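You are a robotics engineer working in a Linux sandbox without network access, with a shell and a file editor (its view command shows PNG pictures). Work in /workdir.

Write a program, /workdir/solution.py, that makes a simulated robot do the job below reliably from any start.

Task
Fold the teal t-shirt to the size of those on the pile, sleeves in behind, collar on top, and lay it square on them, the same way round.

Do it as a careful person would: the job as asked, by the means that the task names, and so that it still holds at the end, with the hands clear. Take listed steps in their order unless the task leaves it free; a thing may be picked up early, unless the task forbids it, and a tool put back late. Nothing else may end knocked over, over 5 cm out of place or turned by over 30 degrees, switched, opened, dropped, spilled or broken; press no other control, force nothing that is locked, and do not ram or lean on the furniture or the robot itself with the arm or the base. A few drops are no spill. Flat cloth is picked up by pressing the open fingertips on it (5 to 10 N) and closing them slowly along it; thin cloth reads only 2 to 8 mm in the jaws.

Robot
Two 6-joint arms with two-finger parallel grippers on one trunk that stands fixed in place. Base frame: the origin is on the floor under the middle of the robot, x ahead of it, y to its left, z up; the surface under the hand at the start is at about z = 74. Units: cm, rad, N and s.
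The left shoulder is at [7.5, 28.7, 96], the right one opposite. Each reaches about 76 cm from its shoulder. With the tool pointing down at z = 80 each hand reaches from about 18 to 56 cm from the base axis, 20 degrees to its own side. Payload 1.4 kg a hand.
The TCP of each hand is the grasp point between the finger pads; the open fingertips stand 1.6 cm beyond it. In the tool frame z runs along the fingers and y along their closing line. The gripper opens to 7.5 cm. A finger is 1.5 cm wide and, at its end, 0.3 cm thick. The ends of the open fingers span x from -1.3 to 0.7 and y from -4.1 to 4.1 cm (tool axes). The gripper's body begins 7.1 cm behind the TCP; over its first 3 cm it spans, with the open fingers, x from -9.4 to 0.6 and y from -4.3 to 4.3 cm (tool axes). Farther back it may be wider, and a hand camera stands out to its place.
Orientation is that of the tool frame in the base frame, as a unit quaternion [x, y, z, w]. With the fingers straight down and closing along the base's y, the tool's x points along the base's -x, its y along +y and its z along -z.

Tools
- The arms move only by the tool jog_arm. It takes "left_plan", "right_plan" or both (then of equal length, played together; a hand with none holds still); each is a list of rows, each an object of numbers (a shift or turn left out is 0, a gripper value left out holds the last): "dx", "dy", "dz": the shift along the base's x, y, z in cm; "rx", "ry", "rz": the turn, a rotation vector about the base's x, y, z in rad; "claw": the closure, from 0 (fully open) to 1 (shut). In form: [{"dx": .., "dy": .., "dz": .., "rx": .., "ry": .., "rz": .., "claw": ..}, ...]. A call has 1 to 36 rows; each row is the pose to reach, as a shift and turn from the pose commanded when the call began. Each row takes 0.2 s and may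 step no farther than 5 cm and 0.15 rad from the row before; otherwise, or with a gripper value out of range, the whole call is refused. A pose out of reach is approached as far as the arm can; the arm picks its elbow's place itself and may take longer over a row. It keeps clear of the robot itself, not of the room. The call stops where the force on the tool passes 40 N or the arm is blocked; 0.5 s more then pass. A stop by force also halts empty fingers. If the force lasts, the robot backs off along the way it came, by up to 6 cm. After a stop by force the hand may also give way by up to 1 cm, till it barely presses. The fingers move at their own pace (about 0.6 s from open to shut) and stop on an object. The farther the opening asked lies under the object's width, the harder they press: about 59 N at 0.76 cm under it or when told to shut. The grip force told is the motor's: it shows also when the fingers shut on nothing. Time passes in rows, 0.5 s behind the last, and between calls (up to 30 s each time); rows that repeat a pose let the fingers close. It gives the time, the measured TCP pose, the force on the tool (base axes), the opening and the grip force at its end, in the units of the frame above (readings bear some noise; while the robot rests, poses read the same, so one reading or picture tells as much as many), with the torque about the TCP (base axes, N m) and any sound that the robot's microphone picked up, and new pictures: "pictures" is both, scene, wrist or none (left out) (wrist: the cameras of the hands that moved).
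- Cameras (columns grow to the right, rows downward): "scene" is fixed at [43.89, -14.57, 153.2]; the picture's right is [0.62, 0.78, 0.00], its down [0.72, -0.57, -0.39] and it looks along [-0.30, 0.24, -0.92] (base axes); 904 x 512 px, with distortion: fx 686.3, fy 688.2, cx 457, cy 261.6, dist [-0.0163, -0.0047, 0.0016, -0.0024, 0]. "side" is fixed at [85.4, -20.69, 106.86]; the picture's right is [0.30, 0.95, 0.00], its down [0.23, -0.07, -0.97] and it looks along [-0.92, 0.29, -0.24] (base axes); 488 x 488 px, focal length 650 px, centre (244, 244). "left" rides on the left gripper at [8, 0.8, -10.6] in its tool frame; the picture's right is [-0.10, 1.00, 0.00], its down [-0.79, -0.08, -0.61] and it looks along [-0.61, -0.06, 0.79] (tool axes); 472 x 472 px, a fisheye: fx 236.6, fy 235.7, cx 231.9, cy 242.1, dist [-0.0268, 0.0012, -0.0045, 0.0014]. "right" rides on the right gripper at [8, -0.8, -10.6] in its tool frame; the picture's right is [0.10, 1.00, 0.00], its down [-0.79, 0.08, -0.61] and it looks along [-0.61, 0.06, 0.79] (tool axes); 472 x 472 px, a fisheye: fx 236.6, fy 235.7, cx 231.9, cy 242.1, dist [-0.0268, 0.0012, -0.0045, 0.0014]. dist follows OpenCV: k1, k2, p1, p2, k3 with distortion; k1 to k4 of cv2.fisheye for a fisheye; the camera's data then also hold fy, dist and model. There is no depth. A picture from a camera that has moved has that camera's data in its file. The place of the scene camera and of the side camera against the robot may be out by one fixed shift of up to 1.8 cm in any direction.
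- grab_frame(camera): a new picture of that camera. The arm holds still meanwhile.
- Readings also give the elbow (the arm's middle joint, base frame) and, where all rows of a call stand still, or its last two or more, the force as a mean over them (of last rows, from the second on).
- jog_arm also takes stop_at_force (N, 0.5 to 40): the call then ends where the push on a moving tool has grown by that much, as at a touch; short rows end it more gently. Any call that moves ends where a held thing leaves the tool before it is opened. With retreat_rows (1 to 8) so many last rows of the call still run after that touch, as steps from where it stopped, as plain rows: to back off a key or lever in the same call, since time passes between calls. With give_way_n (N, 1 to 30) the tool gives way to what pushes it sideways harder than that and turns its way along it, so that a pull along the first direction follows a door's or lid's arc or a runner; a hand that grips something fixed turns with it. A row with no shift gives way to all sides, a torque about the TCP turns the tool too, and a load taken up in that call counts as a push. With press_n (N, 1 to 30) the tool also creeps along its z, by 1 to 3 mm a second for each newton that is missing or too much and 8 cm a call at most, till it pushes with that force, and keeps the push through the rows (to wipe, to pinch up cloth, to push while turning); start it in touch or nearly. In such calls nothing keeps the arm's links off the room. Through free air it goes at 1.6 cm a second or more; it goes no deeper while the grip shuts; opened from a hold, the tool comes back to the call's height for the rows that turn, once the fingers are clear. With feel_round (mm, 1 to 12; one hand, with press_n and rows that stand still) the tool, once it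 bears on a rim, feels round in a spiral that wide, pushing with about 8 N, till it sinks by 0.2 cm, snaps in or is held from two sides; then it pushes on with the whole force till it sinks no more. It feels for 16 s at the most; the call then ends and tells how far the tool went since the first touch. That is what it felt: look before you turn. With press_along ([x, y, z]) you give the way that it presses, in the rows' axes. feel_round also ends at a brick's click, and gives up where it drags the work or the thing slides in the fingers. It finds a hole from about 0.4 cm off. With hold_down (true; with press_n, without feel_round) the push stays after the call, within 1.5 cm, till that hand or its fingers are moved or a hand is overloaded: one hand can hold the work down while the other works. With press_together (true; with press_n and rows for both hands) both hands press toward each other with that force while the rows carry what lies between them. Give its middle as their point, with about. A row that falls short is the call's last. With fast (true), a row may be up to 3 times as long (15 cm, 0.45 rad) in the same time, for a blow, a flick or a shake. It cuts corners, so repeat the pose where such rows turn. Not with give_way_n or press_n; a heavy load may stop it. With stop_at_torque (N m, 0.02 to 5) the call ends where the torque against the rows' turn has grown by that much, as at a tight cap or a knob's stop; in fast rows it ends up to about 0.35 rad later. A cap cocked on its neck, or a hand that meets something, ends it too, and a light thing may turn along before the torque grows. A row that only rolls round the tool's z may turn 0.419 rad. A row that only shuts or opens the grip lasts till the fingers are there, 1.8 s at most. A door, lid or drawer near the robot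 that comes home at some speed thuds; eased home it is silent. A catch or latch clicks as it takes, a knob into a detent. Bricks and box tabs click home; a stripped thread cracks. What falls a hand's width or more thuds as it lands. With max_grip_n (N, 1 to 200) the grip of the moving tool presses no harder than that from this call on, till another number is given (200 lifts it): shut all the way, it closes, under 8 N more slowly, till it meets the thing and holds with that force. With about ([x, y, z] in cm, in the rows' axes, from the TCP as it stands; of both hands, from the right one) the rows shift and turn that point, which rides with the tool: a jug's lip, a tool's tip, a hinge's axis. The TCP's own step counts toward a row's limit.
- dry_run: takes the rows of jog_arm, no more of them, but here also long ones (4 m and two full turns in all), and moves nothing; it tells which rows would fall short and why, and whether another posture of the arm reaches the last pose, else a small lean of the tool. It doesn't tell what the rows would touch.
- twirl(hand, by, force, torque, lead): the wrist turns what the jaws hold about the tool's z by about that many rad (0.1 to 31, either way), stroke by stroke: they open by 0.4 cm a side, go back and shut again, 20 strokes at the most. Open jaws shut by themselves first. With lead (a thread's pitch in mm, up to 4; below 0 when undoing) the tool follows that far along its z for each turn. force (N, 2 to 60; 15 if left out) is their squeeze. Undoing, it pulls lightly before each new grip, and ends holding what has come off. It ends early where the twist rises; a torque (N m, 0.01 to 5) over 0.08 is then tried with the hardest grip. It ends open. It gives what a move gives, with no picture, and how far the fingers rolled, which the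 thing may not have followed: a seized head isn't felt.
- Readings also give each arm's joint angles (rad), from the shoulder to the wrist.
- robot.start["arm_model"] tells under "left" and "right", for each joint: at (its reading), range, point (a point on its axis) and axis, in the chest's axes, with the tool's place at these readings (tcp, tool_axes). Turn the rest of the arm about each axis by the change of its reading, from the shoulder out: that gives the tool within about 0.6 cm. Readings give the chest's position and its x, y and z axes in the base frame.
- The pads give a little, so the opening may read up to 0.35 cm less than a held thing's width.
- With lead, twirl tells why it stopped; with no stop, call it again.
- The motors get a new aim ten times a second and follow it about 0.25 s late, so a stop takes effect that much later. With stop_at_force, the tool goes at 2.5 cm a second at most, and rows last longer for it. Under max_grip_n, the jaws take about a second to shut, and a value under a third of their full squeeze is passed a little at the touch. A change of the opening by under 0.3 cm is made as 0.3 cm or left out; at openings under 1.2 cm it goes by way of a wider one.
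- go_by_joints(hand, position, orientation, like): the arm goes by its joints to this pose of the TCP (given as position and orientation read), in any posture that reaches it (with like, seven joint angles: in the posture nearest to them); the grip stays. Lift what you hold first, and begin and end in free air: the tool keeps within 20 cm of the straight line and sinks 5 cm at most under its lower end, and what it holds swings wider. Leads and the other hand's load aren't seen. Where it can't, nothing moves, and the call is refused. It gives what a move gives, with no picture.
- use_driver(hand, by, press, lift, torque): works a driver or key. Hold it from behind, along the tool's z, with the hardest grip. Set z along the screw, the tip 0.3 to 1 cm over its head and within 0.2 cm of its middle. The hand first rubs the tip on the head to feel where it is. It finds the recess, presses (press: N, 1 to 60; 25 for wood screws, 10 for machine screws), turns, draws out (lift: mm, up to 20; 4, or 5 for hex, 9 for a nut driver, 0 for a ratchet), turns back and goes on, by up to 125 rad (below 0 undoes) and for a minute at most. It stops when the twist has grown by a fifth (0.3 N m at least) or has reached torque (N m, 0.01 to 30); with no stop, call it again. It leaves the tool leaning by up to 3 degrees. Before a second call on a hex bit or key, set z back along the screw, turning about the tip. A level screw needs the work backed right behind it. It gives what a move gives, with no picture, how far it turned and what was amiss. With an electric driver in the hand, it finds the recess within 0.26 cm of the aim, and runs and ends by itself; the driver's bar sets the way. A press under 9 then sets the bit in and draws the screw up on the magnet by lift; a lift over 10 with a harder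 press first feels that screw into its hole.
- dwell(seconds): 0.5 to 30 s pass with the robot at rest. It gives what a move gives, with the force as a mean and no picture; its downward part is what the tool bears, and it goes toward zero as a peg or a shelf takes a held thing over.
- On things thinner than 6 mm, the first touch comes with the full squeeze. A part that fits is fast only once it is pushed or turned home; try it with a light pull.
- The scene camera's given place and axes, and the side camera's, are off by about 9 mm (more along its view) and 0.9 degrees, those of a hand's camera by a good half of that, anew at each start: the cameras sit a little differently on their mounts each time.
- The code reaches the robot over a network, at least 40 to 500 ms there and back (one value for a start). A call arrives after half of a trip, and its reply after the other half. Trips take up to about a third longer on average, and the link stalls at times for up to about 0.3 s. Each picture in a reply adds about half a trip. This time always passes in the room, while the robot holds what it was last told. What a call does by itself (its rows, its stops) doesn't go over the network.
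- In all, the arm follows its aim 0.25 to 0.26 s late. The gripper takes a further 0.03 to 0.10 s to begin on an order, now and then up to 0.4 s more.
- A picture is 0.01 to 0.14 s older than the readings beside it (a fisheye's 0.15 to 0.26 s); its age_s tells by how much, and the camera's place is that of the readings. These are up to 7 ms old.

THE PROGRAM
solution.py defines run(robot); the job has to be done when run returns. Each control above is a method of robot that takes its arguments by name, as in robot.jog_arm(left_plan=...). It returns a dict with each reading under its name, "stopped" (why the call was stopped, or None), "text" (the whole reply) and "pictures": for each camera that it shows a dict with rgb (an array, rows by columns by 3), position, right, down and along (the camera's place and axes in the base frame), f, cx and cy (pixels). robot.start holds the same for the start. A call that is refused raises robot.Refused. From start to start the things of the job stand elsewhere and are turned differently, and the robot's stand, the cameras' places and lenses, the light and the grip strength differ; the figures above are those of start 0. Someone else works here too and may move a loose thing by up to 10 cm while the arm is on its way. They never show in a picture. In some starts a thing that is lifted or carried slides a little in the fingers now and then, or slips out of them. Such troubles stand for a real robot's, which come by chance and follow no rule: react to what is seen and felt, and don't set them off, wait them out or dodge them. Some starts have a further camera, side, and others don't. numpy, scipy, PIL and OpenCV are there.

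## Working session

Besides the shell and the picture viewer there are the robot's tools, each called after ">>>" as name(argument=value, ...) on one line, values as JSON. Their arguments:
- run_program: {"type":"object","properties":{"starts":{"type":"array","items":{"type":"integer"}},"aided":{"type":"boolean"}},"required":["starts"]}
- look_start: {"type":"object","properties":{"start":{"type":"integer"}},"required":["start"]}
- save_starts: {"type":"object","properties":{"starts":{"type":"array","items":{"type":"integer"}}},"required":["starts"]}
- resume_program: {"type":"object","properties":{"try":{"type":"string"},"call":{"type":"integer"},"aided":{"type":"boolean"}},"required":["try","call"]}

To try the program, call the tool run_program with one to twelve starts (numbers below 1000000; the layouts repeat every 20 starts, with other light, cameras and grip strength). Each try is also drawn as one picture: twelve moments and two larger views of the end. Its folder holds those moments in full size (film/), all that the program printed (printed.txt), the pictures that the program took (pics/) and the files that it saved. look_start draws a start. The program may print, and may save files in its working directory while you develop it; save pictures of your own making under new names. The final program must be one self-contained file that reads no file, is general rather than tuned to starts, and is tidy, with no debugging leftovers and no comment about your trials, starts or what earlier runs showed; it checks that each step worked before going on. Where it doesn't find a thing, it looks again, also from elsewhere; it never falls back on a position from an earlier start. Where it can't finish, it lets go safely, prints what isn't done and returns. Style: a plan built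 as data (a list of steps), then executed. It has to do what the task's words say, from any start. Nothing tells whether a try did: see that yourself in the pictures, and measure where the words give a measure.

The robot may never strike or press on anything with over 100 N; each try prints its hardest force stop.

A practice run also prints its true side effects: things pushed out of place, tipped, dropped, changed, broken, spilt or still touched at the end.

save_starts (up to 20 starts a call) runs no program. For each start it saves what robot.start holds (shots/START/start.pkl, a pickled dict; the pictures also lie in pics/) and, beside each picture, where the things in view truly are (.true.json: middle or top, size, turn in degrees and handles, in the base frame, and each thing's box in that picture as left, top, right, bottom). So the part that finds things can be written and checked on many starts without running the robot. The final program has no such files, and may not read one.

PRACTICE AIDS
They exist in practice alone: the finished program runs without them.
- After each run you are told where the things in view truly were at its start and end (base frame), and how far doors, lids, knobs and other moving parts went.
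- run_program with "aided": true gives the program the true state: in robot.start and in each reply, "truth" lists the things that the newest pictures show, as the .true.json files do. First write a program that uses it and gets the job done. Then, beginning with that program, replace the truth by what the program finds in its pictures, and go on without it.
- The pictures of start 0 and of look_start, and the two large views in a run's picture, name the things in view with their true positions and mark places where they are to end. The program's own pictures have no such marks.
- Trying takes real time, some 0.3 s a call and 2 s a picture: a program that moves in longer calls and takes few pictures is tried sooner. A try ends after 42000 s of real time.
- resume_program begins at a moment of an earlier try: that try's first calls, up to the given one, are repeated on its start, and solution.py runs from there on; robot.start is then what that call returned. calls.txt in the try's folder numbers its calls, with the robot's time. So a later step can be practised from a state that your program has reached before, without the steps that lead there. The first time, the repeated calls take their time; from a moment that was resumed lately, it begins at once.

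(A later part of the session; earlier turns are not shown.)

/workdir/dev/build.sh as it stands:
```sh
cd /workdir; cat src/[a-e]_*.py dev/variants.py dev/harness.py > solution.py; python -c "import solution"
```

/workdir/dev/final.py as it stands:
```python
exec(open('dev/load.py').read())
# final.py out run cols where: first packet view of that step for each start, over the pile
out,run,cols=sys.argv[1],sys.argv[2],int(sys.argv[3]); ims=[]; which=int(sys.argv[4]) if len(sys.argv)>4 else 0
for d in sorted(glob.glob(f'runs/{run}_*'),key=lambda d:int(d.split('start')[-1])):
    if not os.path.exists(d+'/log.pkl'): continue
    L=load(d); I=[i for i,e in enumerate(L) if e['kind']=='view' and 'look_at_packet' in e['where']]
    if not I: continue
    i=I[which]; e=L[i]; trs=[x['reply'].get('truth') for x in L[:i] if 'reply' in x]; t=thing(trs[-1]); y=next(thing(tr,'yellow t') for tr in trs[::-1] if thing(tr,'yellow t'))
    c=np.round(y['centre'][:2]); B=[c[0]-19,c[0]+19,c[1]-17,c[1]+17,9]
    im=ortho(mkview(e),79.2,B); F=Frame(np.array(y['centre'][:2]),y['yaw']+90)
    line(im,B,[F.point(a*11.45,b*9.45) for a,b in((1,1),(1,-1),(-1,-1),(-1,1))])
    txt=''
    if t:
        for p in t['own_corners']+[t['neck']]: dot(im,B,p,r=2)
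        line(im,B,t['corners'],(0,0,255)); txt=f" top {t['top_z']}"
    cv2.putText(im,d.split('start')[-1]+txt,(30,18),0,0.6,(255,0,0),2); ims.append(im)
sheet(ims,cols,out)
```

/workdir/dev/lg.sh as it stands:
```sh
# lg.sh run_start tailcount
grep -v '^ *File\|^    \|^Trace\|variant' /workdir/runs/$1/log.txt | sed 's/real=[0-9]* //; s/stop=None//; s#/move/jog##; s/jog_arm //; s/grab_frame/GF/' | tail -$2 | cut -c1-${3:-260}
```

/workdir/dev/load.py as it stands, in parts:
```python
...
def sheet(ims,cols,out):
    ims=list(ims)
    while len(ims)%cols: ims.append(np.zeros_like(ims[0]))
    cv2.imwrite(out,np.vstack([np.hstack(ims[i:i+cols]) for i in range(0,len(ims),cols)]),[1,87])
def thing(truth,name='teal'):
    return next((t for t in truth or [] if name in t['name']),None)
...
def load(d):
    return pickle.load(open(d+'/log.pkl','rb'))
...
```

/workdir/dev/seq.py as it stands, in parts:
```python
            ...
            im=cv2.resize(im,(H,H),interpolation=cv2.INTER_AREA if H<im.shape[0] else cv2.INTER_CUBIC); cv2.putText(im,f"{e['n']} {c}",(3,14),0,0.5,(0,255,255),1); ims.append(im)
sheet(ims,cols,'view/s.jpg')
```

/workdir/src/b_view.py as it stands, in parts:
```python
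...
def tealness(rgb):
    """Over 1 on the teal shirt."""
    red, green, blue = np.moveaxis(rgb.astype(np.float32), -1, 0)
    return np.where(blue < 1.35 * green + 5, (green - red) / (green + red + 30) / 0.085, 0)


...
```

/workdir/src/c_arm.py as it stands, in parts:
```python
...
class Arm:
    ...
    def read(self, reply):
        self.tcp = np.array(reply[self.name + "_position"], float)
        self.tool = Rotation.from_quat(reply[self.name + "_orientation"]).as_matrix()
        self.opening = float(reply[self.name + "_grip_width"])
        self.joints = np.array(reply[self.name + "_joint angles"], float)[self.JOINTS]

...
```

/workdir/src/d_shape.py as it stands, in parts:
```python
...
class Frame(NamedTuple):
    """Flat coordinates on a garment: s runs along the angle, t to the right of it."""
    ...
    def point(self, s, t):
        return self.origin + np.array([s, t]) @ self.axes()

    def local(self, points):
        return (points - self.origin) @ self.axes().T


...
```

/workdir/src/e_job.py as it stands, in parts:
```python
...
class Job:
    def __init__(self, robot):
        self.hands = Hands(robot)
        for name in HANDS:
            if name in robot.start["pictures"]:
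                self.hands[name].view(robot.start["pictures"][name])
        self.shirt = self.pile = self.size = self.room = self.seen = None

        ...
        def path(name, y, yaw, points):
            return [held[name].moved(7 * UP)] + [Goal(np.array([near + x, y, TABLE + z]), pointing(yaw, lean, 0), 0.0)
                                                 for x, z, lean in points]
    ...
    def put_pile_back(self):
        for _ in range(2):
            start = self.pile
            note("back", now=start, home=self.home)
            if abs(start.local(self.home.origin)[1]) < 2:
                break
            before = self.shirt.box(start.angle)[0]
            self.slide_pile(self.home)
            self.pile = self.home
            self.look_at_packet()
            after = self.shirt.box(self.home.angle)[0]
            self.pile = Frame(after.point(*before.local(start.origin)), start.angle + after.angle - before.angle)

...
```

>>> run_program(starts=[1980,2000], aided=true)

```text
start 1980: the program ran to its end; ended at 74 s after 209 calls; force stops 0; side effects: none; picture: runs/017_start1980/film.png
truly, at the start (base frame, cm): teal t-shirt middle [39.4, 2.7, 75.2], its own corners (two of the hem, then the upper outer ends) [[42.2, 21.0, 75.1], [38.6, 17.2, 74.2], [52.2, 10.7, 74.9], [43.3, -6.2, 74.6]], the middle of its top edge [45.2, -14.0, 74.2], 47% lying open; folded yellow t-shirt middle [45.3, -38.8, 77.1], turned -102.0 degrees; folded white t-shirt middle [45.1, -38.8, 75.0], turned -104.0 degrees
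truly, at the end (base frame, cm): teal t-shirt middle [39.4, 2.7, 75.2], its own corners (two of the hem, then the upper outer ends) [[42.2, 21.0, 75.1], [38.6, 17.2, 74.2], [52.2, 10.7, 74.9], [43.3, -6.2, 74.6]], the middle of its top edge [45.2, -14.0, 74.2], 47% lying open; folded yellow t-shirt middle [45.3, -38.8, 77.1], turned -102.0 degrees; folded white t-shirt middle [45.1, -38.8, 75.0], turned -104.0 degrees

start 2000: the program ran to its end; ended at 53 s after 209 calls; force stops 0; side effects: none; picture: runs/017_start2000/film.png
truly, at the start (base frame, cm): teal t-shirt middle [39.4, 2.7, 75.2], its own corners (two of the hem, then the upper outer ends) [[42.2, 21.0, 75.1], [38.6, 17.2, 74.2], [52.2, 10.7, 74.9], [43.3, -6.2, 74.6]], the middle of its top edge [45.2, -14.0, 74.2], 47% lying open; folded yellow t-shirt middle [45.3, -38.8, 77.1], turned -102.0 degrees; folded white t-shirt middle [45.1, -38.8, 75.0], turned -104.0 degrees; wooden cruet stand middle [73.6, -34.0, 75.3], turned 90.0 degrees
truly, at the end (base frame, cm): teal t-shirt middle [39.4, 2.7, 75.2], its own corners (two of the hem, then the upper outer ends) [[42.2, 21.0, 75.1], [38.6, 17.2, 74.2], [52.2, 10.7, 74.9], [43.3, -6.2, 74.6]], the middle of its top edge [45.2, -14.0, 74.2], 47% lying open; folded yellow t-shirt middle [45.3, -38.8, 77.1], turned -102.0 degrees; folded white t-shirt middle [45.1, -38.8, 75.0], turned -104.0 degrees
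```

```bash
cd /workdir; cat runs/017_*/probe.txt
```

```text
case (24, -16, (40, -29, 12))
v0: ok ok ok ok ok ok 4 4 ok ok ok ok 4 4 ok ok ok ok
v1: ok ok ok ok ok ok 4 4 ok ok ok ok 4 4 ok ok ok ok
v2: ok ok ok ok ok ok 4 4 ok ok ok ok 4 4 ok ok ok ok
v3: ok ok ok ok ok ok 4 4 ok ok ok ok 4 4 ok ok ok ok
v4: ok ok ok ok ok ok ok ok 4 4 ok ok ok ok
v5: ok ok ok ok ok ok 4 4 ok ok ok ok 4 4 ok ok ok ok
v6: ok ok ok ok ok ok ok ok ok ok ok ok ok ok ok ok ok ok
v7: ok ok ok ok ok ok ok ok ok ok ok ok ok ok ok ok ok ok
v8: ok ok ok ok ok ok 4 4 ok ok ok ok 4 4 ok ok ok ok
v9: ok ok ok ok ok ok 4,5 4,5 ok ok ok ok 4,5 4,5 ok ok 3 3
v10: ok ok ok ok ok ok 4 4 ok ok ok ok 4,5 4,5 ok ok ok ok
v11: ok ok ok ok ok ok ok ok ok ok ok ok ok ok
case (25.5, -16, (43, -29, 22))
v0: ok ok ok ok ok ok 4 4 ok ok ok ok 4,5 4,5 ok ok ok ok
v1: ok ok ok ok ok ok 4 4 ok ok ok ok 4,5 4,5 ok ok ok ok
v2: ok ok ok ok ok ok 4 4 ok ok ok ok 4,5 4,5 ok ok ok ok
v3: ok ok ok ok ok ok 4 4 ok ok ok ok 4,5 4,5 ok ok ok ok
v4: ok ok 4 4 ok ok ok ok 4,5 4,5 ok ok ok ok
v5: ok ok ok ok ok ok 4 4 ok ok ok ok 4,5 4,5 ok ok ok ok
v6: ok ok ok ok ok ok ok ok ok ok ok ok ok ok ok ok ok ok
v7: ok ok ok ok ok ok ok ok ok ok ok ok ok ok ok ok ok ok
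v8: ok ok ok ok ok ok 4 4 ok ok ok ok 4,5 4,5 ok ok ok ok
v9: ok ok ok ok ok ok ok ok ok ok ok ok 4 4 ok ok ok ok
v10: ok ok ok ok ok ok ok ok ok ok ok ok ok ok ok ok ok ok
v11: ok ok ok ok ok ok ok ok ok ok ok ok ok ok
```

```bash
cd /workdir; sh dev/build.sh
```

```text
(no output)
```

>>> run_program(starts=[2164,2189,2216,2232,2258,2275,2282,2314,2325,2359,2363,2393], aided=true)

```text
start 2164: the program ran to its end; ended at 81 s after 43 calls; force stops 0; side effects: tee pile was pushed out of place; child tee is still touched; picture: runs/018_start2164/film.png
truly, at the start (base frame, cm): teal t-shirt middle [39.6, -1.8, 75.2], its own corners (two of the hem, then the upper outer ends) [[47.1, 15.1, 75.1], [42.6, 12.4, 74.2], [54.1, 2.6, 74.8], [41.0, -11.5, 74.6]], the middle of its top edge [40.8, -19.5, 74.2], 47% lying open; folded yellow t-shirt middle [38.6, -40.8, 77.1], turned -78.0 degrees; folded white t-shirt middle [38.5, -39.9, 75.0], turned -80.0 degrees
truly, at the end (base frame, cm): teal t-shirt middle [35.5, -4.1, 79.2], its own corners (two of the hem, then the upper outer ends) [[31.2, 15.9, 75.3], [39.0, 15.7, 76.0], [33.2, -11.0, 84.7], [37.1, -12.4, 82.2]], the middle of its top edge [34.9, -18.7, 89.4], 45% lying open; folded yellow t-shirt middle [37.1, -29.7, 77.1], turned -75.0 degrees; folded white t-shirt middle [36.8, -29.0, 75.0], turned -76.0 degrees; checked napkin middle [78.9, -5.5, 75.3], its own corners [[93.1, 9.2, 74.0], [67.3, 12.0, 74.0], [68.0, -22.0, 74.0], [84.2, -23.6, 74.0]], 65% lying open; wooden cruet stand middle [73.6, -39.0, 75.3], turned 90.0 degrees
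<run_path>.Trouble: a move was cut short (out of reach)

start 2189: the program ran to its end; ended at 92 s after 49 calls; force stops 0; side effects: tee pile was pushed out of place; picture: runs/018_start2189/film.png
truly, at the start (base frame, cm): teal t-shirt middle [42.6, 7.1, 75.2], its own corners (two of the hem, then the upper outer ends) [[46.1, 25.3, 75.1], [42.3, 21.6, 74.2], [55.7, 14.7, 74.8], [46.2, -2.0, 74.6]], the middle of its top edge [47.8, -9.9, 74.2], 47% lying open; folded yellow t-shirt middle [47.8, -35.4, 77.1], turned -77.0 degrees; folded white t-shirt middle [47.7, -34.5, 75.0], turned -79.0 degrees
truly, at the end (base frame, cm): teal t-shirt middle [43.3, -26.0, 78.9], its own corners (two of the hem, then the upper outer ends) [[41.7, -12.6, 74.2], [52.5, -28.5, 79.1], [48.3, -25.1, 78.7], [43.6, -21.2, 78.6]], the middle of its top edge [54.9, -23.4, 76.5], 35% lying open; folded yellow t-shirt middle [43.8, -28.2, 77.1], turned -67.0 degrees; folded white t-shirt middle [44.0, -28.6, 75.0], turned -69.0 degrees

start 2216: the program ran to its end; ended at 101 s after 53 calls; force stops 0; side effects: tee pile was pushed out of place; picture: runs/018_start2216/film.png
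truly, at the start (base frame, cm): teal t-shirt middle [31.4, 3.2, 75.2], its own corners (two of the hem, then the upper outer ends) [[38.2, 20.4, 75.1], [33.8, 17.5, 74.2], [45.7, 8.2, 74.8], [33.2, -6.4, 74.6]], the middle of its top edge [33.4, -14.4, 74.2], 47% lying open; folded yellow t-shirt middle [38.2, -41.2, 77.1], turned -76.0 degrees; folded white t-shirt middle [38.0, -40.3, 75.0], turned -78.0 degrees; checked napkin middle [68.9, -0.5, 75.3], its own corners [[83.1, 14.2, 74.0], [57.3, 17.0, 74.0], [58.0, -17.0, 74.0], [74.2, -18.6, 74.0]], 65% lying open; wooden cruet stand middle [63.6, -34.0, 75.3], turned 90.0 degrees
truly, at the end (base frame, cm): teal t-shirt middle [39.4, -29.7, 79.5], its own corners (two of the hem, then the upper outer ends) [[44.1, -18.9, 78.2], [46.7, -29.3, 78.8], [43.3, -28.9, 79.7], [41.5, -29.9, 79.9]], the middle of its top edge [42.3, -29.5, 81.3], 26% lying open; folded yellow t-shirt middle [36.4, -29.3, 77.1], turned -73.0 degrees; folded white t-shirt middle [36.2, -29.0, 75.0], turned -75.0 degrees; checked napkin middle [68.9, -0.5, 75.3], its own corners [[83.1, 14.2, 74.0], [57.3, 17.0, 74.0], [58.0, -17.0, 74.0], [74.2, -18.6, 74.0]], 65% lying open; wooden cruet stand middle [63.6, -34.0, 75.3], turned 90.0 degrees

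start 2232: the program ran to its end; ended at 106 s after 56 calls; force stops 0; side effects: tee pile was pushed out of place; picture: runs/018_start2232/film.png
truly, at the start (base frame, cm): teal t-shirt middle [30.5, -2.2, 75.2], its own corners (two of the hem, then the upper outer ends) [[37.9, 14.8, 75.1], [33.4, 12.0, 74.2], [44.9, 2.4, 74.9], [32.0, -11.8, 74.6]], the middle of its top edge [31.9, -19.9, 74.2], 47% lying open; folded yellow t-shirt middle [38.1, -39.6, 77.1], turned -104.0 degrees; folded white t-shirt middle [38.0, -39.4, 75.0], turned -106.0 degrees; wooden cruet stand middle [68.6, -39.0, 75.3], turned 90.0 degrees
truly, at the end (base frame, cm): teal t-shirt middle [40.7, -29.9, 79.3], its own corners (two of the hem, then the upper outer ends) [[46.1, -18.4, 78.0], [47.1, -30.6, 79.0], [44.9, -24.2, 78.8], [38.2, -29.0, 79.5]], the middle of its top edge [52.6, -28.9, 76.4], 32% lying open; folded yellow t-shirt middle [39.8, -29.7, 77.1], turned -73.0 degrees; folded white t-shirt middle [39.6, -29.6, 75.0], turned -79.0 degrees

start 2258: the program ran to its end; ended at 104 s after 47 calls; force stops 0; side effects: tee pile was pushed out of place; picture: runs/018_start2258/film.png
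truly, at the start (base frame, cm): teal t-shirt middle [46.9, 3.5, 75.2], its own corners (two of the hem, then the upper outer ends) [[50.9, 21.6, 75.1], [47.0, 18.0, 74.2], [60.2, 10.7, 74.8], [50.2, -5.7, 74.6]], the middle of its top edge [51.6, -13.6, 74.2], 47% lying open; folded yellow t-shirt middle [41.9, -34.5, 77.1], turned -84.0 degrees; folded white t-shirt middle [41.9, -33.8, 75.0], turned -86.0 degrees
truly, at the end (base frame, cm): teal t-shirt middle [44.2, -28.8, 79.4], its own corners (two of the hem, then the upper outer ends) [[49.0, -17.6, 75.2], [51.3, -31.5, 79.4], [51.0, -24.9, 79.0], [48.3, -27.6, 79.6]], the middle of its top edge [45.8, -30.1, 80.8], 29% lying open; folded yellow t-shirt middle [41.2, -28.8, 77.1], turned -76.0 degrees; folded white t-shirt middle [41.1, -27.8, 75.0], turned -78.0 degrees

start 2275: the program ran to its end; ended at 120 s after 59 calls; force stops 0; side effects: tee pile was pushed out of place; picture: runs/018_start2275/film.png
truly, at the start (base frame, cm): teal t-shirt middle [37.8, 2.6, 75.2], its own corners (two of the hem, then the upper outer ends) [[47.2, 18.6, 75.1], [42.4, 16.4, 74.2], [52.7, 5.3, 74.9], [38.1, -7.2, 74.6]], the middle of its top edge [37.0, -15.1, 74.2], 47% lying open; folded yellow t-shirt middle [40.2, -36.1, 77.1], turned -91.0 degrees; folded white t-shirt middle [40.0, -36.0, 75.0], turned -94.0 degrees
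truly, at the end (base frame, cm): teal t-shirt middle [41.1, -28.9, 79.1], its own corners (two of the hem, then the upper outer ends) [[44.5, -17.9, 74.2], [46.5, -31.2, 79.1], [46.1, -25.9, 78.7], [45.1, -24.9, 78.7]], the middle of its top edge [46.0, -30.5, 80.6], 31% lying open; folded yellow t-shirt middle [40.0, -30.1, 77.1], turned -74.0 degrees; folded white t-shirt middle [39.9, -29.6, 75.0], turned -76.0 degrees

start 2282: the program ran to its end; ended at 94 s after 47 calls; force stops 0; side effects: tee pile was pushed out of place; picture: runs/018_start2282/film.png
truly, at the start (base frame, cm): teal t-shirt middle [46.5, -1.5, 75.2], its own corners (two of the hem, then the upper outer ends) [[50.9, 16.5, 75.1], [46.9, 13.0, 74.2], [59.9, 5.4, 74.8], [49.7, -10.7, 74.6]], the middle of its top edge [50.9, -18.7, 74.2], 47% lying open; folded yellow t-shirt middle [42.2, -40.6, 77.1], turned -84.0 degrees; folded white t-shirt middle [42.2, -39.9, 75.0], turned -87.0 degrees
truly, at the end (base frame, cm): teal t-shirt middle [43.3, -30.6, 79.3], its own corners (two of the hem, then the upper outer ends) [[48.2, -18.4, 78.0], [50.5, -31.2, 79.4], [49.2, -24.3, 79.8], [44.3, -29.2, 79.7]], the middle of its top edge [50.4, -26.9, 80.3], 29% lying open; folded yellow t-shirt middle [40.6, -29.9, 77.1], turned -72.0 degrees; folded white t-shirt middle [40.5, -29.7, 75.0], turned -73.0 degrees

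start 2314: the program ran to its end; ended at 72 s after 38 calls; force stops 0; side effects: child tee is still touched; picture: runs/018_start2314/film.png
truly, at the start (base frame, cm): teal t-shirt middle [31.9, 2.0, 75.2], its own corners (two of the hem, then the upper outer ends) [[37.0, 19.8, 75.1], [33.0, 16.5, 74.2], [45.6, 8.4, 74.8], [34.6, -7.4, 74.6]], the middle of its top edge [35.5, -15.3, 74.2], 47% lying open; folded yellow t-shirt middle [42.6, -34.2, 77.1], turned -68.0 degrees; folded white t-shirt middle [42.4, -33.8, 75.0], turned -71.0 degrees
truly, at the end (base frame, cm): teal t-shirt middle [37.0, -4.1, 81.0], its own corners (two of the hem, then the upper outer ends) [[34.2, 14.6, 75.6], [42.8, 14.1, 75.8], [32.0, -8.4, 88.2], [37.3, -10.9, 86.9]], the middle of its top edge [34.6, -17.5, 89.4], 39% lying open; folded yellow t-shirt middle [40.9, -29.8, 77.1], turned -73.0 degrees; folded white t-shirt middle [40.9, -29.6, 75.0], turned -73.0 degrees; wooden cruet stand middle [68.6, -29.0, 75.3], turned 90.0 degrees; checked napkin middle [73.9, 4.5, 75.3], its own corners [[88.1, 19.2, 74.0], [62.3, 22.0, 74.0], [63.0, -12.0, 74.0], [79.2, -13.6, 74.0]], 65% lying open; white salt pot middle [81.0, -19.0, 77.3], turned 90.0 degrees; yellow oil cruet middle [81.0, -25.5, 79.8], turned 90.0 degrees
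<run_path>.Trouble: a move was cut short (out of reach)

start 2325: the program ran to its end; ended at 80 s after 42 calls; force stops 0; side effects: none; picture: runs/018_start2325/film.png
truly, at the start (base frame, cm): teal t-shirt middle [36.2, 10.5, 75.2], its own corners (two of the hem, then the upper outer ends) [[44.6, 27.1, 75.1], [39.9, 24.5, 74.2], [50.9, 14.2, 74.8], [37.2, 0.8, 74.6]], the middle of its top edge [36.6, -7.2, 74.2], 47% lying open; folded yellow t-shirt middle [36.0, -27.9, 77.1], turned -92.0 degrees; folded white t-shirt middle [35.9, -27.8, 75.0], turned -95.0 degrees
truly, at the end (base frame, cm): teal t-shirt middle [37.1, -26.0, 79.1], its own corners (two of the hem, then the upper outer ends) [[40.4, -14.2, 74.7], [43.3, -35.8, 78.6], [44.4, -26.1, 78.2], [42.8, -23.1, 78.6]], the middle of its top edge [46.5, -28.0, 79.5], 33% lying open; folded yellow t-shirt middle [36.0, -27.9, 77.1], turned -92.0 degrees; folded white t-shirt middle [35.9, -27.8, 75.0], turned -95.0 degrees; checked napkin middle [73.9, 9.5, 75.3], its own corners [[88.1, 24.2, 74.0], [62.3, 27.0, 74.0], [63.0, -7.0, 74.0], [79.2, -8.6, 74.0]], 65% lying open

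start 2359: the program ran to its end; ended at 95 s after 47 calls; force stops 0; side effects: tee pile was pushed out of place; picture: runs/018_start2359/film.png
truly, at the start (base frame, cm): teal t-shirt middle [36.5, 5.4, 75.2], its own corners (two of the hem, then the upper outer ends) [[45.9, 21.4, 75.1], [41.1, 19.2, 74.2], [51.4, 8.2, 74.8], [36.9, -4.4, 74.6]], the middle of its top edge [35.7, -12.3, 74.2], 47% lying open; folded yellow t-shirt middle [40.2, -39.7, 77.1], turned -112.0 degrees; folded white t-shirt middle [40.0, -38.9, 75.0], turned -114.0 degrees
truly, at the end (base frame, cm): teal t-shirt middle [41.2, -28.5, 79.0], its own corners (two of the hem, then the upper outer ends) [[43.8, -18.2, 74.2], [50.9, -33.9, 79.3], [46.6, -26.6, 78.6], [42.7, -19.2, 78.6]], the middle of its top edge [53.1, -27.7, 78.1], 35% lying open; folded yellow t-shirt middle [41.3, -29.3, 77.1], turned -79.0 degrees; folded white t-shirt middle [41.4, -28.6, 75.0], turned -82.0 degrees; checked napkin middle [73.9, -0.5, 75.3], its own corners [[88.1, 14.2, 74.0], [62.3, 17.0, 74.0], [63.0, -17.0, 74.0], [79.2, -18.6, 74.0]], 65% lying open

start 2363: the program ran to its end; ended at 85 s after 41 calls; force stops 0; side effects: tee pile was pushed out of place; child tee is still touched; picture: runs/018_start2363/film.png
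truly, at the start (base frame, cm): teal t-shirt middle [42.8, 2.5, 75.2], its own corners (two of the hem, then the upper outer ends) [[45.0, 20.9, 75.1], [41.5, 16.9, 74.2], [55.3, 11.0, 74.8], [47.0, -6.3, 74.6]], the middle of its top edge [49.2, -14.0, 74.2], 46% lying open; folded yellow t-shirt middle [48.0, -37.9, 77.1], turned -122.0 degrees; folded white t-shirt middle [47.8, -37.1, 75.0], turned -124.0 degrees
truly, at the end (base frame, cm): teal t-shirt middle [60.1, -24.3, 101.9], its own corners (two of the hem, then the upper outer ends) [[57.4, -18.1, 78.3], [63.9, -29.2, 82.7], [60.7, -17.8, 111.6], [63.6, -17.6, 105.0]], the middle of its top edge [56.5, -25.6, 113.5], 13% lying open; folded yellow t-shirt middle [48.9, -24.5, 77.1], turned -76.0 degrees; folded white t-shirt middle [49.4, -24.1, 75.0], turned -81.0 degrees
<run_path>.Trouble: a move was cut short (stopped in row 14 (left hand): the arm was blocked; the commanded pose is now the measured one)

start 2393: the program ran to its end; ended at 96 s after 47 calls; force stops 0; side effects: tee pile was pushed out of place; picture: runs/018_start2393/film.png
truly, at the start (base frame, cm): teal t-shirt middle [47.9, -3.9, 75.2], its own corners (two of the hem, then the upper outer ends) [[57.4, 12.0, 75.1], [52.6, 9.8, 74.2], [62.8, -1.2, 74.9], [48.2, -13.7, 74.6]], the middle of its top edge [47.0, -21.6, 74.2], 47% lying open; folded yellow t-shirt middle [45.6, -40.3, 77.1], turned -91.0 degrees; folded white t-shirt middle [45.4, -40.1, 75.0], turned -93.0 degrees
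truly, at the end (base frame, cm): teal t-shirt middle [43.7, -28.9, 79.5], its own corners (two of the hem, then the upper outer ends) [[49.5, -18.0, 78.5], [51.9, -30.0, 79.0], [46.9, -23.7, 79.7], [46.1, -28.3, 79.5]], the middle of its top edge [53.9, -26.2, 77.1], 29% lying open; folded yellow t-shirt middle [41.3, -28.4, 77.1], turned -71.0 degrees; folded white t-shirt middle [41.4, -28.4, 75.0], turned -73.0 degrees
```

```bash
cd /workdir; python dev/final.py view/f.jpg 018 4
```

```text
(no output)
```

View /workdir/view/f.jpg

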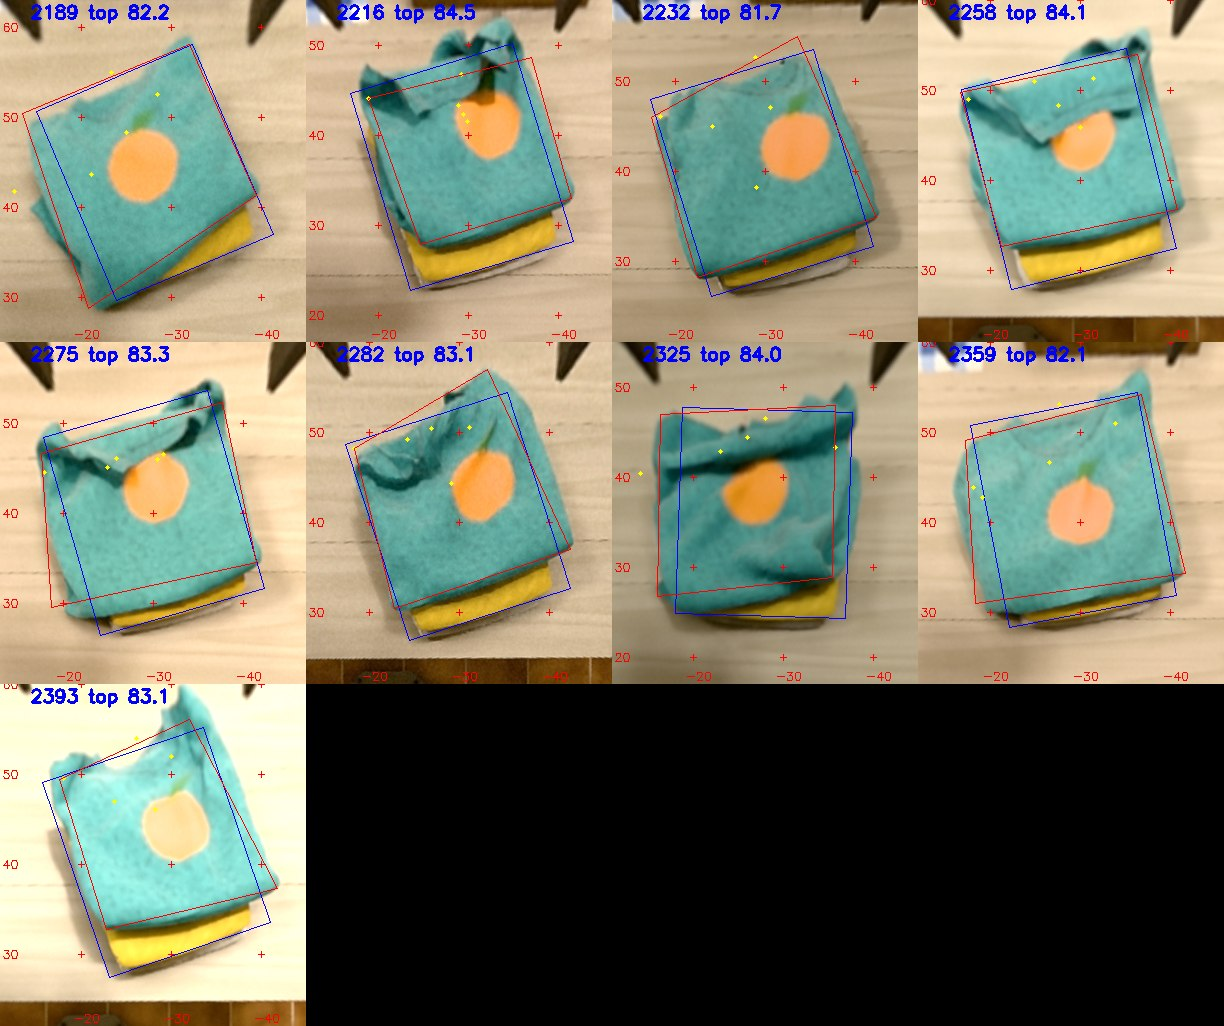

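```bash
cd /workdir; cat > dev/zs.py <<'E'
exec(open('dev/load.py').read())
# zs.py H cams idx starts...: film frames of the last step
H=int(sys.argv[1]); cams=sys.argv[2].split(','); idx=[int(i) for i in sys.argv[3].split(',')]; ims=[]
for d in sys.argv[4:]:
    L=load(glob.glob('runs/'+d)[0]); E=[e for e in L if e['kind']=='jog_arm' and e['reply'].get('pictures') and 'spy' not in e['where']]
    for c in cams:
        for i in idx:
            if i>=len(E) or c not in E[i]['reply']['pictures']: ims.append(np.zeros((H,H,3),np.uint8)); continue
            p=E[i]['reply']['pictures'][c]; im=np.uint8((p['rgb'][...,::-1]/255.)**0.75*255)
            m=tealness(cv2.blur(p['rgb'],(5,5)))>1.5; r,q=np.nonzero(m); h=min(im.shape[:2]) if c=='scene' else 330
            x=int(np.clip((np.mean(q) if len(q) else 0)-h/2,0,im.shape[1]-h)); y=int(np.clip((np.mean(r) if len(r) else 0)-h/2,0,im.shape[0]-h)); im=np.ascontiguousarray(im[y:y+h,x:x+h])
            im=cv2.resize(im,(H,H),interpolation=cv2.INTER_AREA); cv2.putText(im,f"{d[-4:]} {i} {c}",(3,14),0,0.5,(0,255,255),1); ims.append(im)
sheet(ims,len(idx),'view/s.jpg')
E
python dev/zs.py 250 scene,left,right 0,1,2,3,4,5 018_start2232 018_start2275; for s in 2164 2314 2363; do sh dev/lg.sh 018_start$s 5 330; done
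```

```text
  # miss {'left': [0.8, -1.03, 1.54], 'right': [-0.6, 0.26, 0.21]}
  # held {'widths': {'left': 0.3, 'right': 0.35}}
43 z_fold t=80.5  | l n=12 p=[26.43, -17.67, 90.36] F=[0.3, 0.0, -1.5] w=0.3 g=57.3 | r n=12 p=[42.48, -16.35, 92.24] F=[-0.9, -0.5, -0.7] w=0.35 g=56.9
  # short {'text': ['left hand out of reach, approached as far as the arm can: row 7 (row 7: the arm would meet the other arm; short by 3.3 cm and 0.052 rad)']}
<run_path>.Trouble: a move was cut short (out of reach)
  # miss {'left': [0.42, -0.51, 1.21], 'right': [0.05, 0.17, 0.27]}
  # held {'widths': {'left': 0.42, 'right': 0.68}}
38 z_fold t=71.9  | l n=10 p=[27.84, -14.01, 90.75] F=[0.2, -0.4, -3.0] w=0.42 g=49.8 | r n=10 p=[42.04, -14.55, 93.73] F=[-1.3, 1.3, -1.3] w=0.36 g=50.2
  # short {'text': ['left hand out of reach, approached as far as the arm can: row 6 (row 6: the arm would meet the other arm; short by 3.3 cm and 0.052 rad)']}
<run_path>.Trouble: a move was cut short (out of reach)
  # held {'widths': {'left': 0.31, 'right': 0.58}}
40 z_fold t=80.0  | l n=13 p=[32.48, -15.39, 111.93] F=[-1.2, 2.0, -1.5] w=0.31 g=52.2 | r n=13 p=[45.5, -19.19, 110.7] F=[-0.7, 0.3, -1.6] w=0.37 g=52.1
  # miss {'left': [0.75, -0.82, 1.8], 'right': [-0.43, -0.14, 0.43]}
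41 z_fold t=84.3 stop=stopped in row 14 (left hand): the arm was blocked; the commanded pose is now the measured one | l n=14 p=[53.19, -17.56, 119.86] F=[-1.2, 1.9, -1.6] w=0.27 g=52.4 | r n=14 p=[57.51, -29.43, 120.42] F=[2.1, 0.2, 1.8] w=0.37 g=51.9
<run_path>.Trouble: a move was cut short (stopped in row 14 (left hand): the arm was blocked; the commanded pose is now the measured one)
```

View /workdir/view/s.jpg

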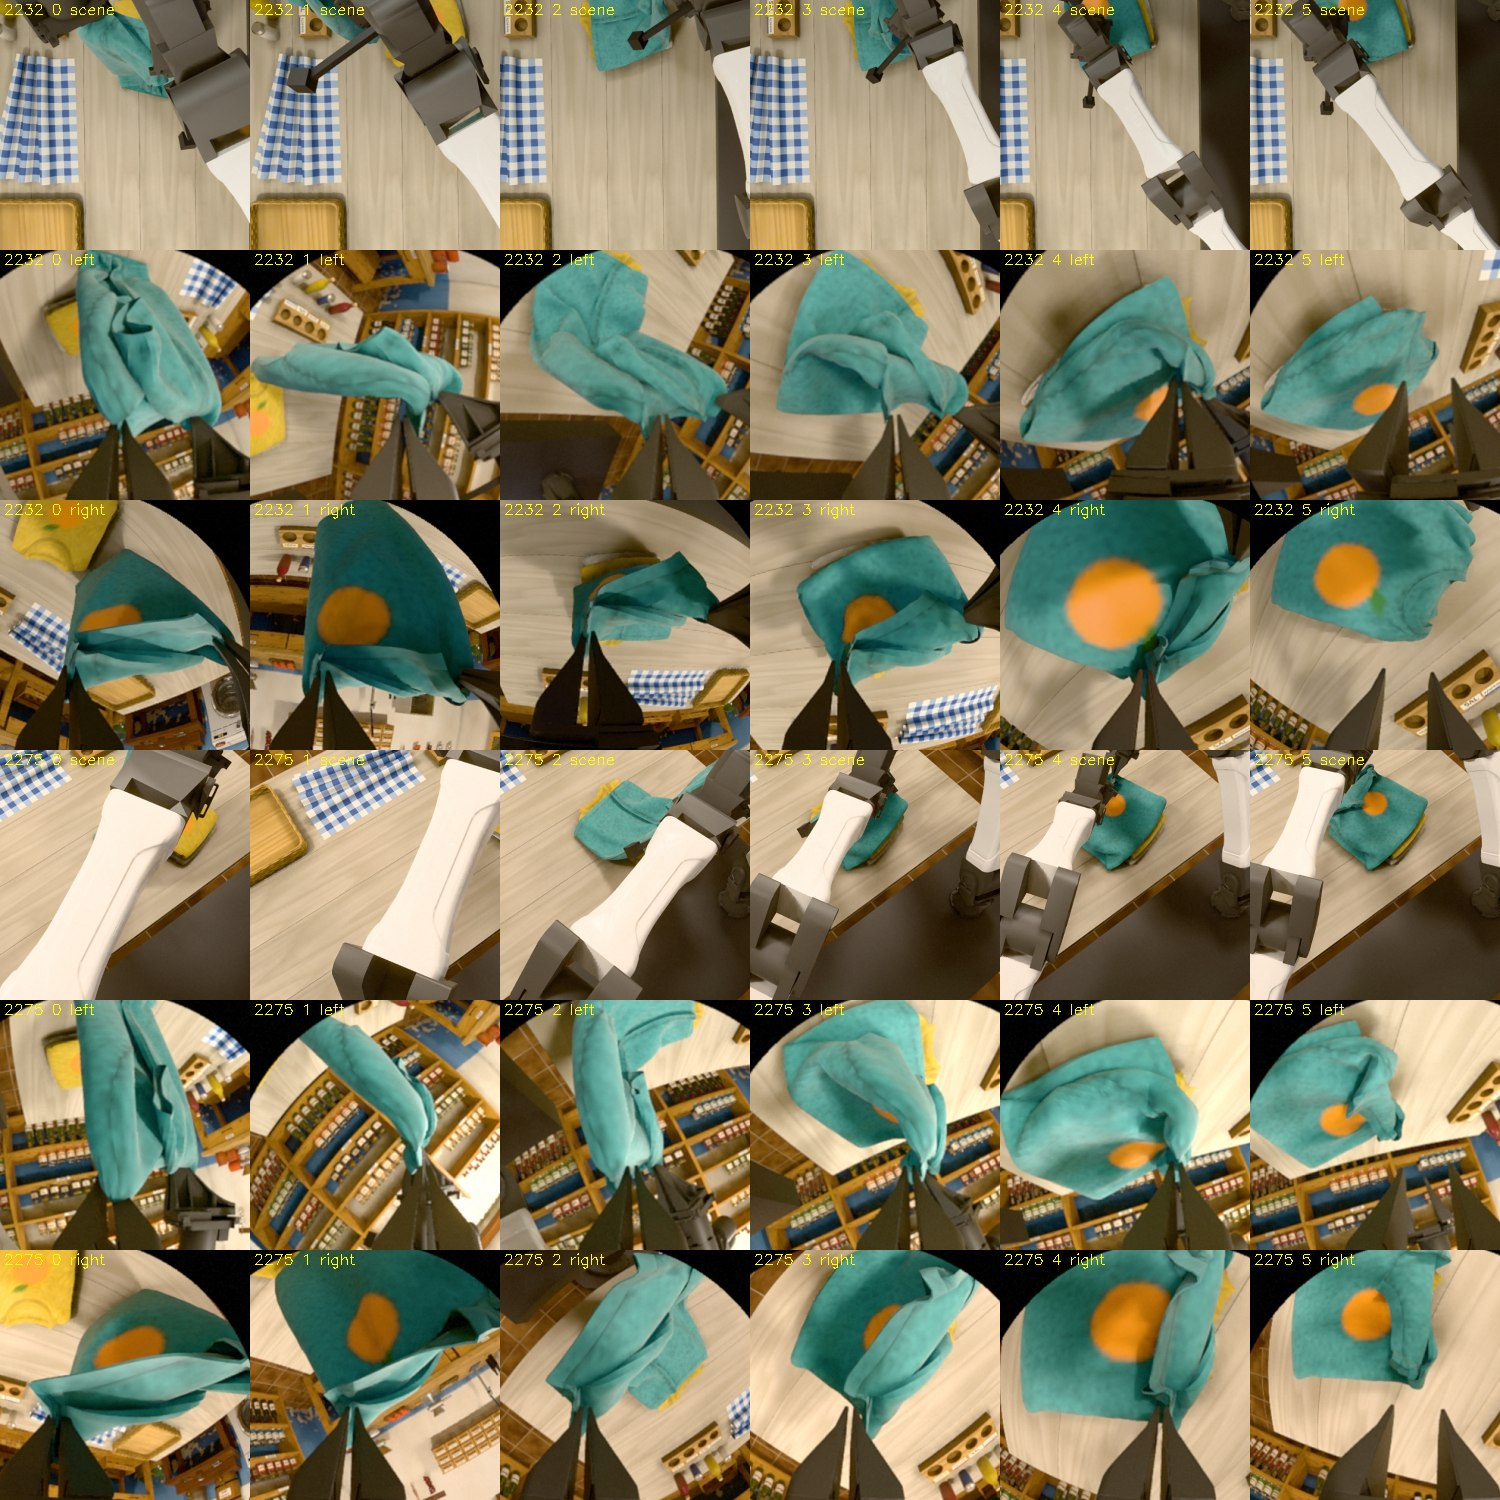

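```bash
cd /workdir; cat > dev/zt.py <<'E'
exec(open('dev/load.py').read())
# zt.py run: true hem corners / sleeve tips / neck in the pile's frame (s from near edge, t to the right) at each filmed moment
for d in sorted(glob.glob(f'runs/{sys.argv[1]}_*'),key=lambda d:int(d.split('start')[-1])):
    if not os.path.exists(d+'/log.pkl'): continue
    L=load(d); Z=[i for i,e in enumerate(L) if e.get('tag')=='zfold']
    if not Z: continue
    y=None
    for e in L[:Z[0]]:
        y=thing(e.get('reply',{}).get('truth'),'yellow t') or y
    F=Frame(np.array(y['centre'][:2]),y['yaw']+90); F=Frame(F.point(-11.45,0),F.angle)
    z=L[Z[0]]; pl=Frame(*z['place']); E=[e for e in L[Z[0]:] if e['kind']=='jog_arm' and e['reply'].get('pictures')]
    print(d[-4:],'place err',F.local(pl.origin),round(pl.angle-F.angle),'half %.1f hang %.1f'%(z['half'],z['hang']),list(E[0]['reply']['pictures']) if E else '')
    for i in map(int,sys.argv[2].split(',')):
        if i>=len(E): continue
        r=E[i]['reply']; t=thing(r.get('truth'))
        f=lambda p:'(%5.1f %5.1f %4.1f)'%(*F.local(np.array(p[:2])),p[2]-78.2)
        if t: print('  ',i,'L',f(r['left_position']),'R',f(r['right_position']),'hem',f(t['own_corners'][0]),f(t['own_corners'][1]),'neck',f(t['neck']))
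E
python dev/zt.py 018 1,2,5
```

```text
2164 place err [-0.5  0.7] 1 half 8.0 hang 38.8 ['scene', 'right', 'left']
2189 place err [-0.6  0.4] 2 half 8.4 hang 38.8 ['scene', 'right', 'left']
   1 L ( 18.1 -10.2 41.2) R ( 17.0   6.6 41.8) hem ( 22.0 -10.8  3.5) ( 26.1   4.8  6.0) neck ( 15.4  -0.4 41.7)
   2 L (  0.5  -9.1 23.1) R ( -0.5   8.2 23.0) hem ( 15.4 -15.6 -4.0) ( 19.3   4.3  1.4) neck ( -2.6   0.8 23.4)
   5 L ( 22.1  -9.8 14.3) R ( 21.0   8.4 14.2) hem ( 15.6 -15.2 -4.0) ( 19.3   3.7  0.9) neck ( 23.5  -0.1 -1.7)
2216 place err [-0.5  0.3] 1 half 7.0 hang 38.8 ['scene', 'right', 'left']
   1 L ( 16.8  -6.3 41.8) R ( 17.0   6.5 42.4) hem ( 23.8  -3.1  2.4) ( 21.7   2.4  5.9) neck ( 16.2   2.3 37.8)
   2 L ( -1.2  -5.3 23.0) R ( -0.2   7.8 23.2) hem ( 21.7  -7.6  0.0) ( 21.3   3.1  0.9) neck ( -2.5   2.4 20.0)
   5 L ( 20.3  -5.6 14.4) R ( 21.2   7.7 13.5) hem ( 21.9  -7.7  0.0) ( 21.3   3.0  0.6) neck ( 17.0   1.9  3.1)
2232 place err [-0.5  1. ] 2 half 7.2 hang 39.5 ['scene', 'right', 'left']
   1 L ( 16.9  -6.7 41.6) R ( 17.0   5.9 42.7) hem ( 23.3  -2.1  3.2) ( 24.2   6.3  6.9) neck ( 16.3   2.4 38.3)
   2 L ( -1.2  -5.0 23.0) R ( -0.4   7.4 23.4) hem ( 20.7  -9.0 -0.2) ( 17.9   2.8  1.2) neck ( -3.0   3.4 19.4)
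   5 L ( 20.0  -6.8 13.5) R ( 21.6   8.1 13.8) hem ( 20.8  -9.0 -0.2) ( 18.2   3.0  0.8) neck ( 23.9   3.0 -1.8)
2258 place err [-0.7  0.7] 1 half 8.6 hang 38.8 ['scene', 'right', 'left']
   1 L ( 16.5  -8.7 41.6) R ( 16.4   8.2 41.8) hem ( 26.5  -7.1  4.5) ( 23.2   2.6  5.4) neck ( 15.3   2.4 38.0)
   2 L ( -1.4  -8.2 22.8) R ( -0.9   9.4 23.3) hem ( 21.8  -9.1 -3.1) ( 21.2   2.5  1.9) neck ( -3.4   2.5 20.5)
   5 L ( 20.2  -8.3 14.1) R ( 20.5   8.9 13.5) hem ( 21.8  -9.0 -3.0) ( 20.7   5.1  1.2) neck ( 15.7   2.3  2.6)
2275 place err [-0.8  0.4] 1 half 7.7 hang 38.5 ['scene', 'right', 'left']
   1 L ( 18.8  -9.3 40.2) R ( 16.8   6.1 41.3) hem ( 19.4  -9.9  1.9) ( 24.0   5.6  6.2) neck ( 15.6  -0.2 40.6)
   2 L ( -2.1  -8.5 22.6) R ( -3.7   7.3 23.0) hem ( 19.1 -10.9 -4.0) ( 17.5   3.2  1.8) neck ( -6.1   0.8 22.1)
   5 L ( 22.1  -9.6 11.2) R ( 20.7   8.0 14.1) hem ( 19.1 -10.5 -4.0) ( 17.4   2.8  0.9) neck ( 17.1   2.0  2.4)
2282 place err [-0.5  0.3] 1 half 6.7 hang 38.2 ['scene', 'right', 'left']
   1 L ( 16.7  -7.0 40.5) R ( 17.1   6.4 41.4) hem ( 23.1  -4.5  1.9) ( 25.6   5.7  6.4) neck ( 14.9   2.2 37.5)
   2 L ( -1.0  -6.7 22.8) R ( -0.1   7.1 23.1) hem ( 22.2  -8.2  0.2) ( 20.6   4.3  1.6) neck ( -3.9   1.9 19.8)
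   5 L ( 20.7  -6.1 15.1) R ( 21.5   7.5 13.8) hem ( 22.2  -8.6 -0.2) ( 20.5   4.3  1.2) neck ( 21.7   0.2  2.1)
2314 place err [-0.7  0.4] 1 half 6.4 hang 36.5 ['scene', 'right', 'left']
2325 place err [-1.1  0.6] 2 half 7.7 hang 38.8 ['scene', 'right', 'left']
   1 L ( 16.5  -8.9 41.5) R ( 16.3   5.7 42.4) hem ( 24.4  -6.5  6.1) ( 24.3   2.3  6.4) neck ( 13.9  -0.3 39.9)
   2 L ( -1.0  -8.1 23.0) R ( -1.2   6.3 23.1) hem ( 15.3 -13.8 -3.5) ( 19.0   7.7  1.1) neck ( -4.7   0.2 21.0)
   5 L ( 20.3 -11.0 12.6) R ( 20.7   8.6 14.1) hem ( 15.4 -13.8 -3.5) ( 19.0   7.6  0.4) neck ( 21.9  -0.3  1.3)
2359 place err [-0.7  1.1] 4 half 8.8 hang 39.6 ['scene', 'right', 'left']
   1 L ( 14.9  -9.9 42.2) R ( 15.4   7.9 42.7) hem ( 19.8  -8.3  2.4) ( 22.9   7.2  4.3) neck ( 13.7   0.9 40.5)
   2 L ( -1.3  -8.2 22.6) R ( -0.2   9.7 22.7) hem ( 16.0 -10.4 -4.0) ( 20.2   6.6  1.9) neck ( -2.8   1.8 21.0)
   5 L ( 19.3 -11.2 11.6) R ( 20.8   9.8 14.0) hem ( 16.0 -10.4 -4.0) ( 20.0   6.3  1.1) neck ( 23.3   0.7 -0.1)
2363 place err [-0.9  0.1] 2 half 7.7 hang 39.8 ['scene', 'right', 'left']
   1 L ( 17.2  -5.5 41.7) R ( 18.8   7.1 42.2) hem ( 21.3  -3.4  1.1) ( 27.7  10.5  4.8) neck ( 18.7   3.4 35.0)
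2393 place err [-0.8  0.2] 2 half 7.0 hang 38.1 ['scene', 'right', 'left']
   1 L ( 15.6  -7.2 41.0) R ( 15.8   5.7 41.1) hem ( 25.2  -5.5  3.3) ( 23.0   5.8  5.0) neck ( 15.0   0.9 37.8)
   2 L ( -2.4  -6.8 22.5) R ( -1.5   6.8 23.5) hem ( 22.7  -7.0  0.2) ( 21.0   4.7  1.2) neck ( -3.6   1.2 20.5)
   5 L ( 19.3  -7.3 13.9) R ( 20.5   7.1 14.1) hem ( 22.6  -7.2  0.3) ( 21.0   5.0  0.8) neck ( 24.1   2.0 -1.1)
```

```bash
cd /workdir; cat > dev/zr.py <<'E'
exec(open('dev/load.py').read())
# zr.py H cam:idx,cam:idx cols starts...: film frames, one strip per start ('spy' = last view)
H=int(sys.argv[1]); want=[w.split(':') for w in sys.argv[2].split(',')]; ims=[]
for d in sorted(sum((glob.glob('runs/'+a) for a in sys.argv[4:]),[]),key=lambda d:int(d.split('start')[-1])):
    if not os.path.exists(d+'/log.pkl'): continue
    L=load(d); E=[e for e in L if e['kind']=='jog_arm' and e['reply'].get('pictures') and 'spy' not in e['where']]
    if not any('look_at_packet' in e['where'] for e in L): continue
    for c,i in want:
        if c=='spy': P=[e['data']['rgb'] for e in L if e['kind']=='view' and 'spy' in e['where']]; rgb=P[int(i)] if P else None
        else: rgb=E[int(i)]['reply']['pictures'][c]['rgb'] if int(i)<len(E) else None
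        if rgb is None: ims.append(np.zeros((H,H,3),np.uint8)); continue
        im=np.uint8((rgb[...,::-1]/255.)**0.75*255)
        m=tealness(cv2.blur(rgb,(5,5)))>1.5; r,q=np.nonzero(m); h=min(im.shape[:2]) if c=='scene' else 200 if c=='spy' else 330
        x=int(np.clip((np.median(q) if len(q) else 0)-h/2,0,im.shape[1]-h)); y=int(np.clip((np.median(r) if len(r) else 0)-h/2,0,im.shape[0]-h)); im=np.ascontiguousarray(im[y:y+h,x:x+h][::-1,::-1] if c!='scene' else im[y:y+h,x:x+h])
        im=cv2.resize(im,(H,H),interpolation=cv2.INTER_AREA if H<h else cv2.INTER_CUBIC); cv2.putText(im,f"{d.split('start')[-1]} {i} {c}",(3,14),0,0.5,(0,255,255),1); ims.append(im)
sheet(ims,int(sys.argv[3]),'view/s.jpg')
E
python dev/zr.py 240 right:1,right:4,spy:0 6 '018_*'
```

```text
(no output)
```

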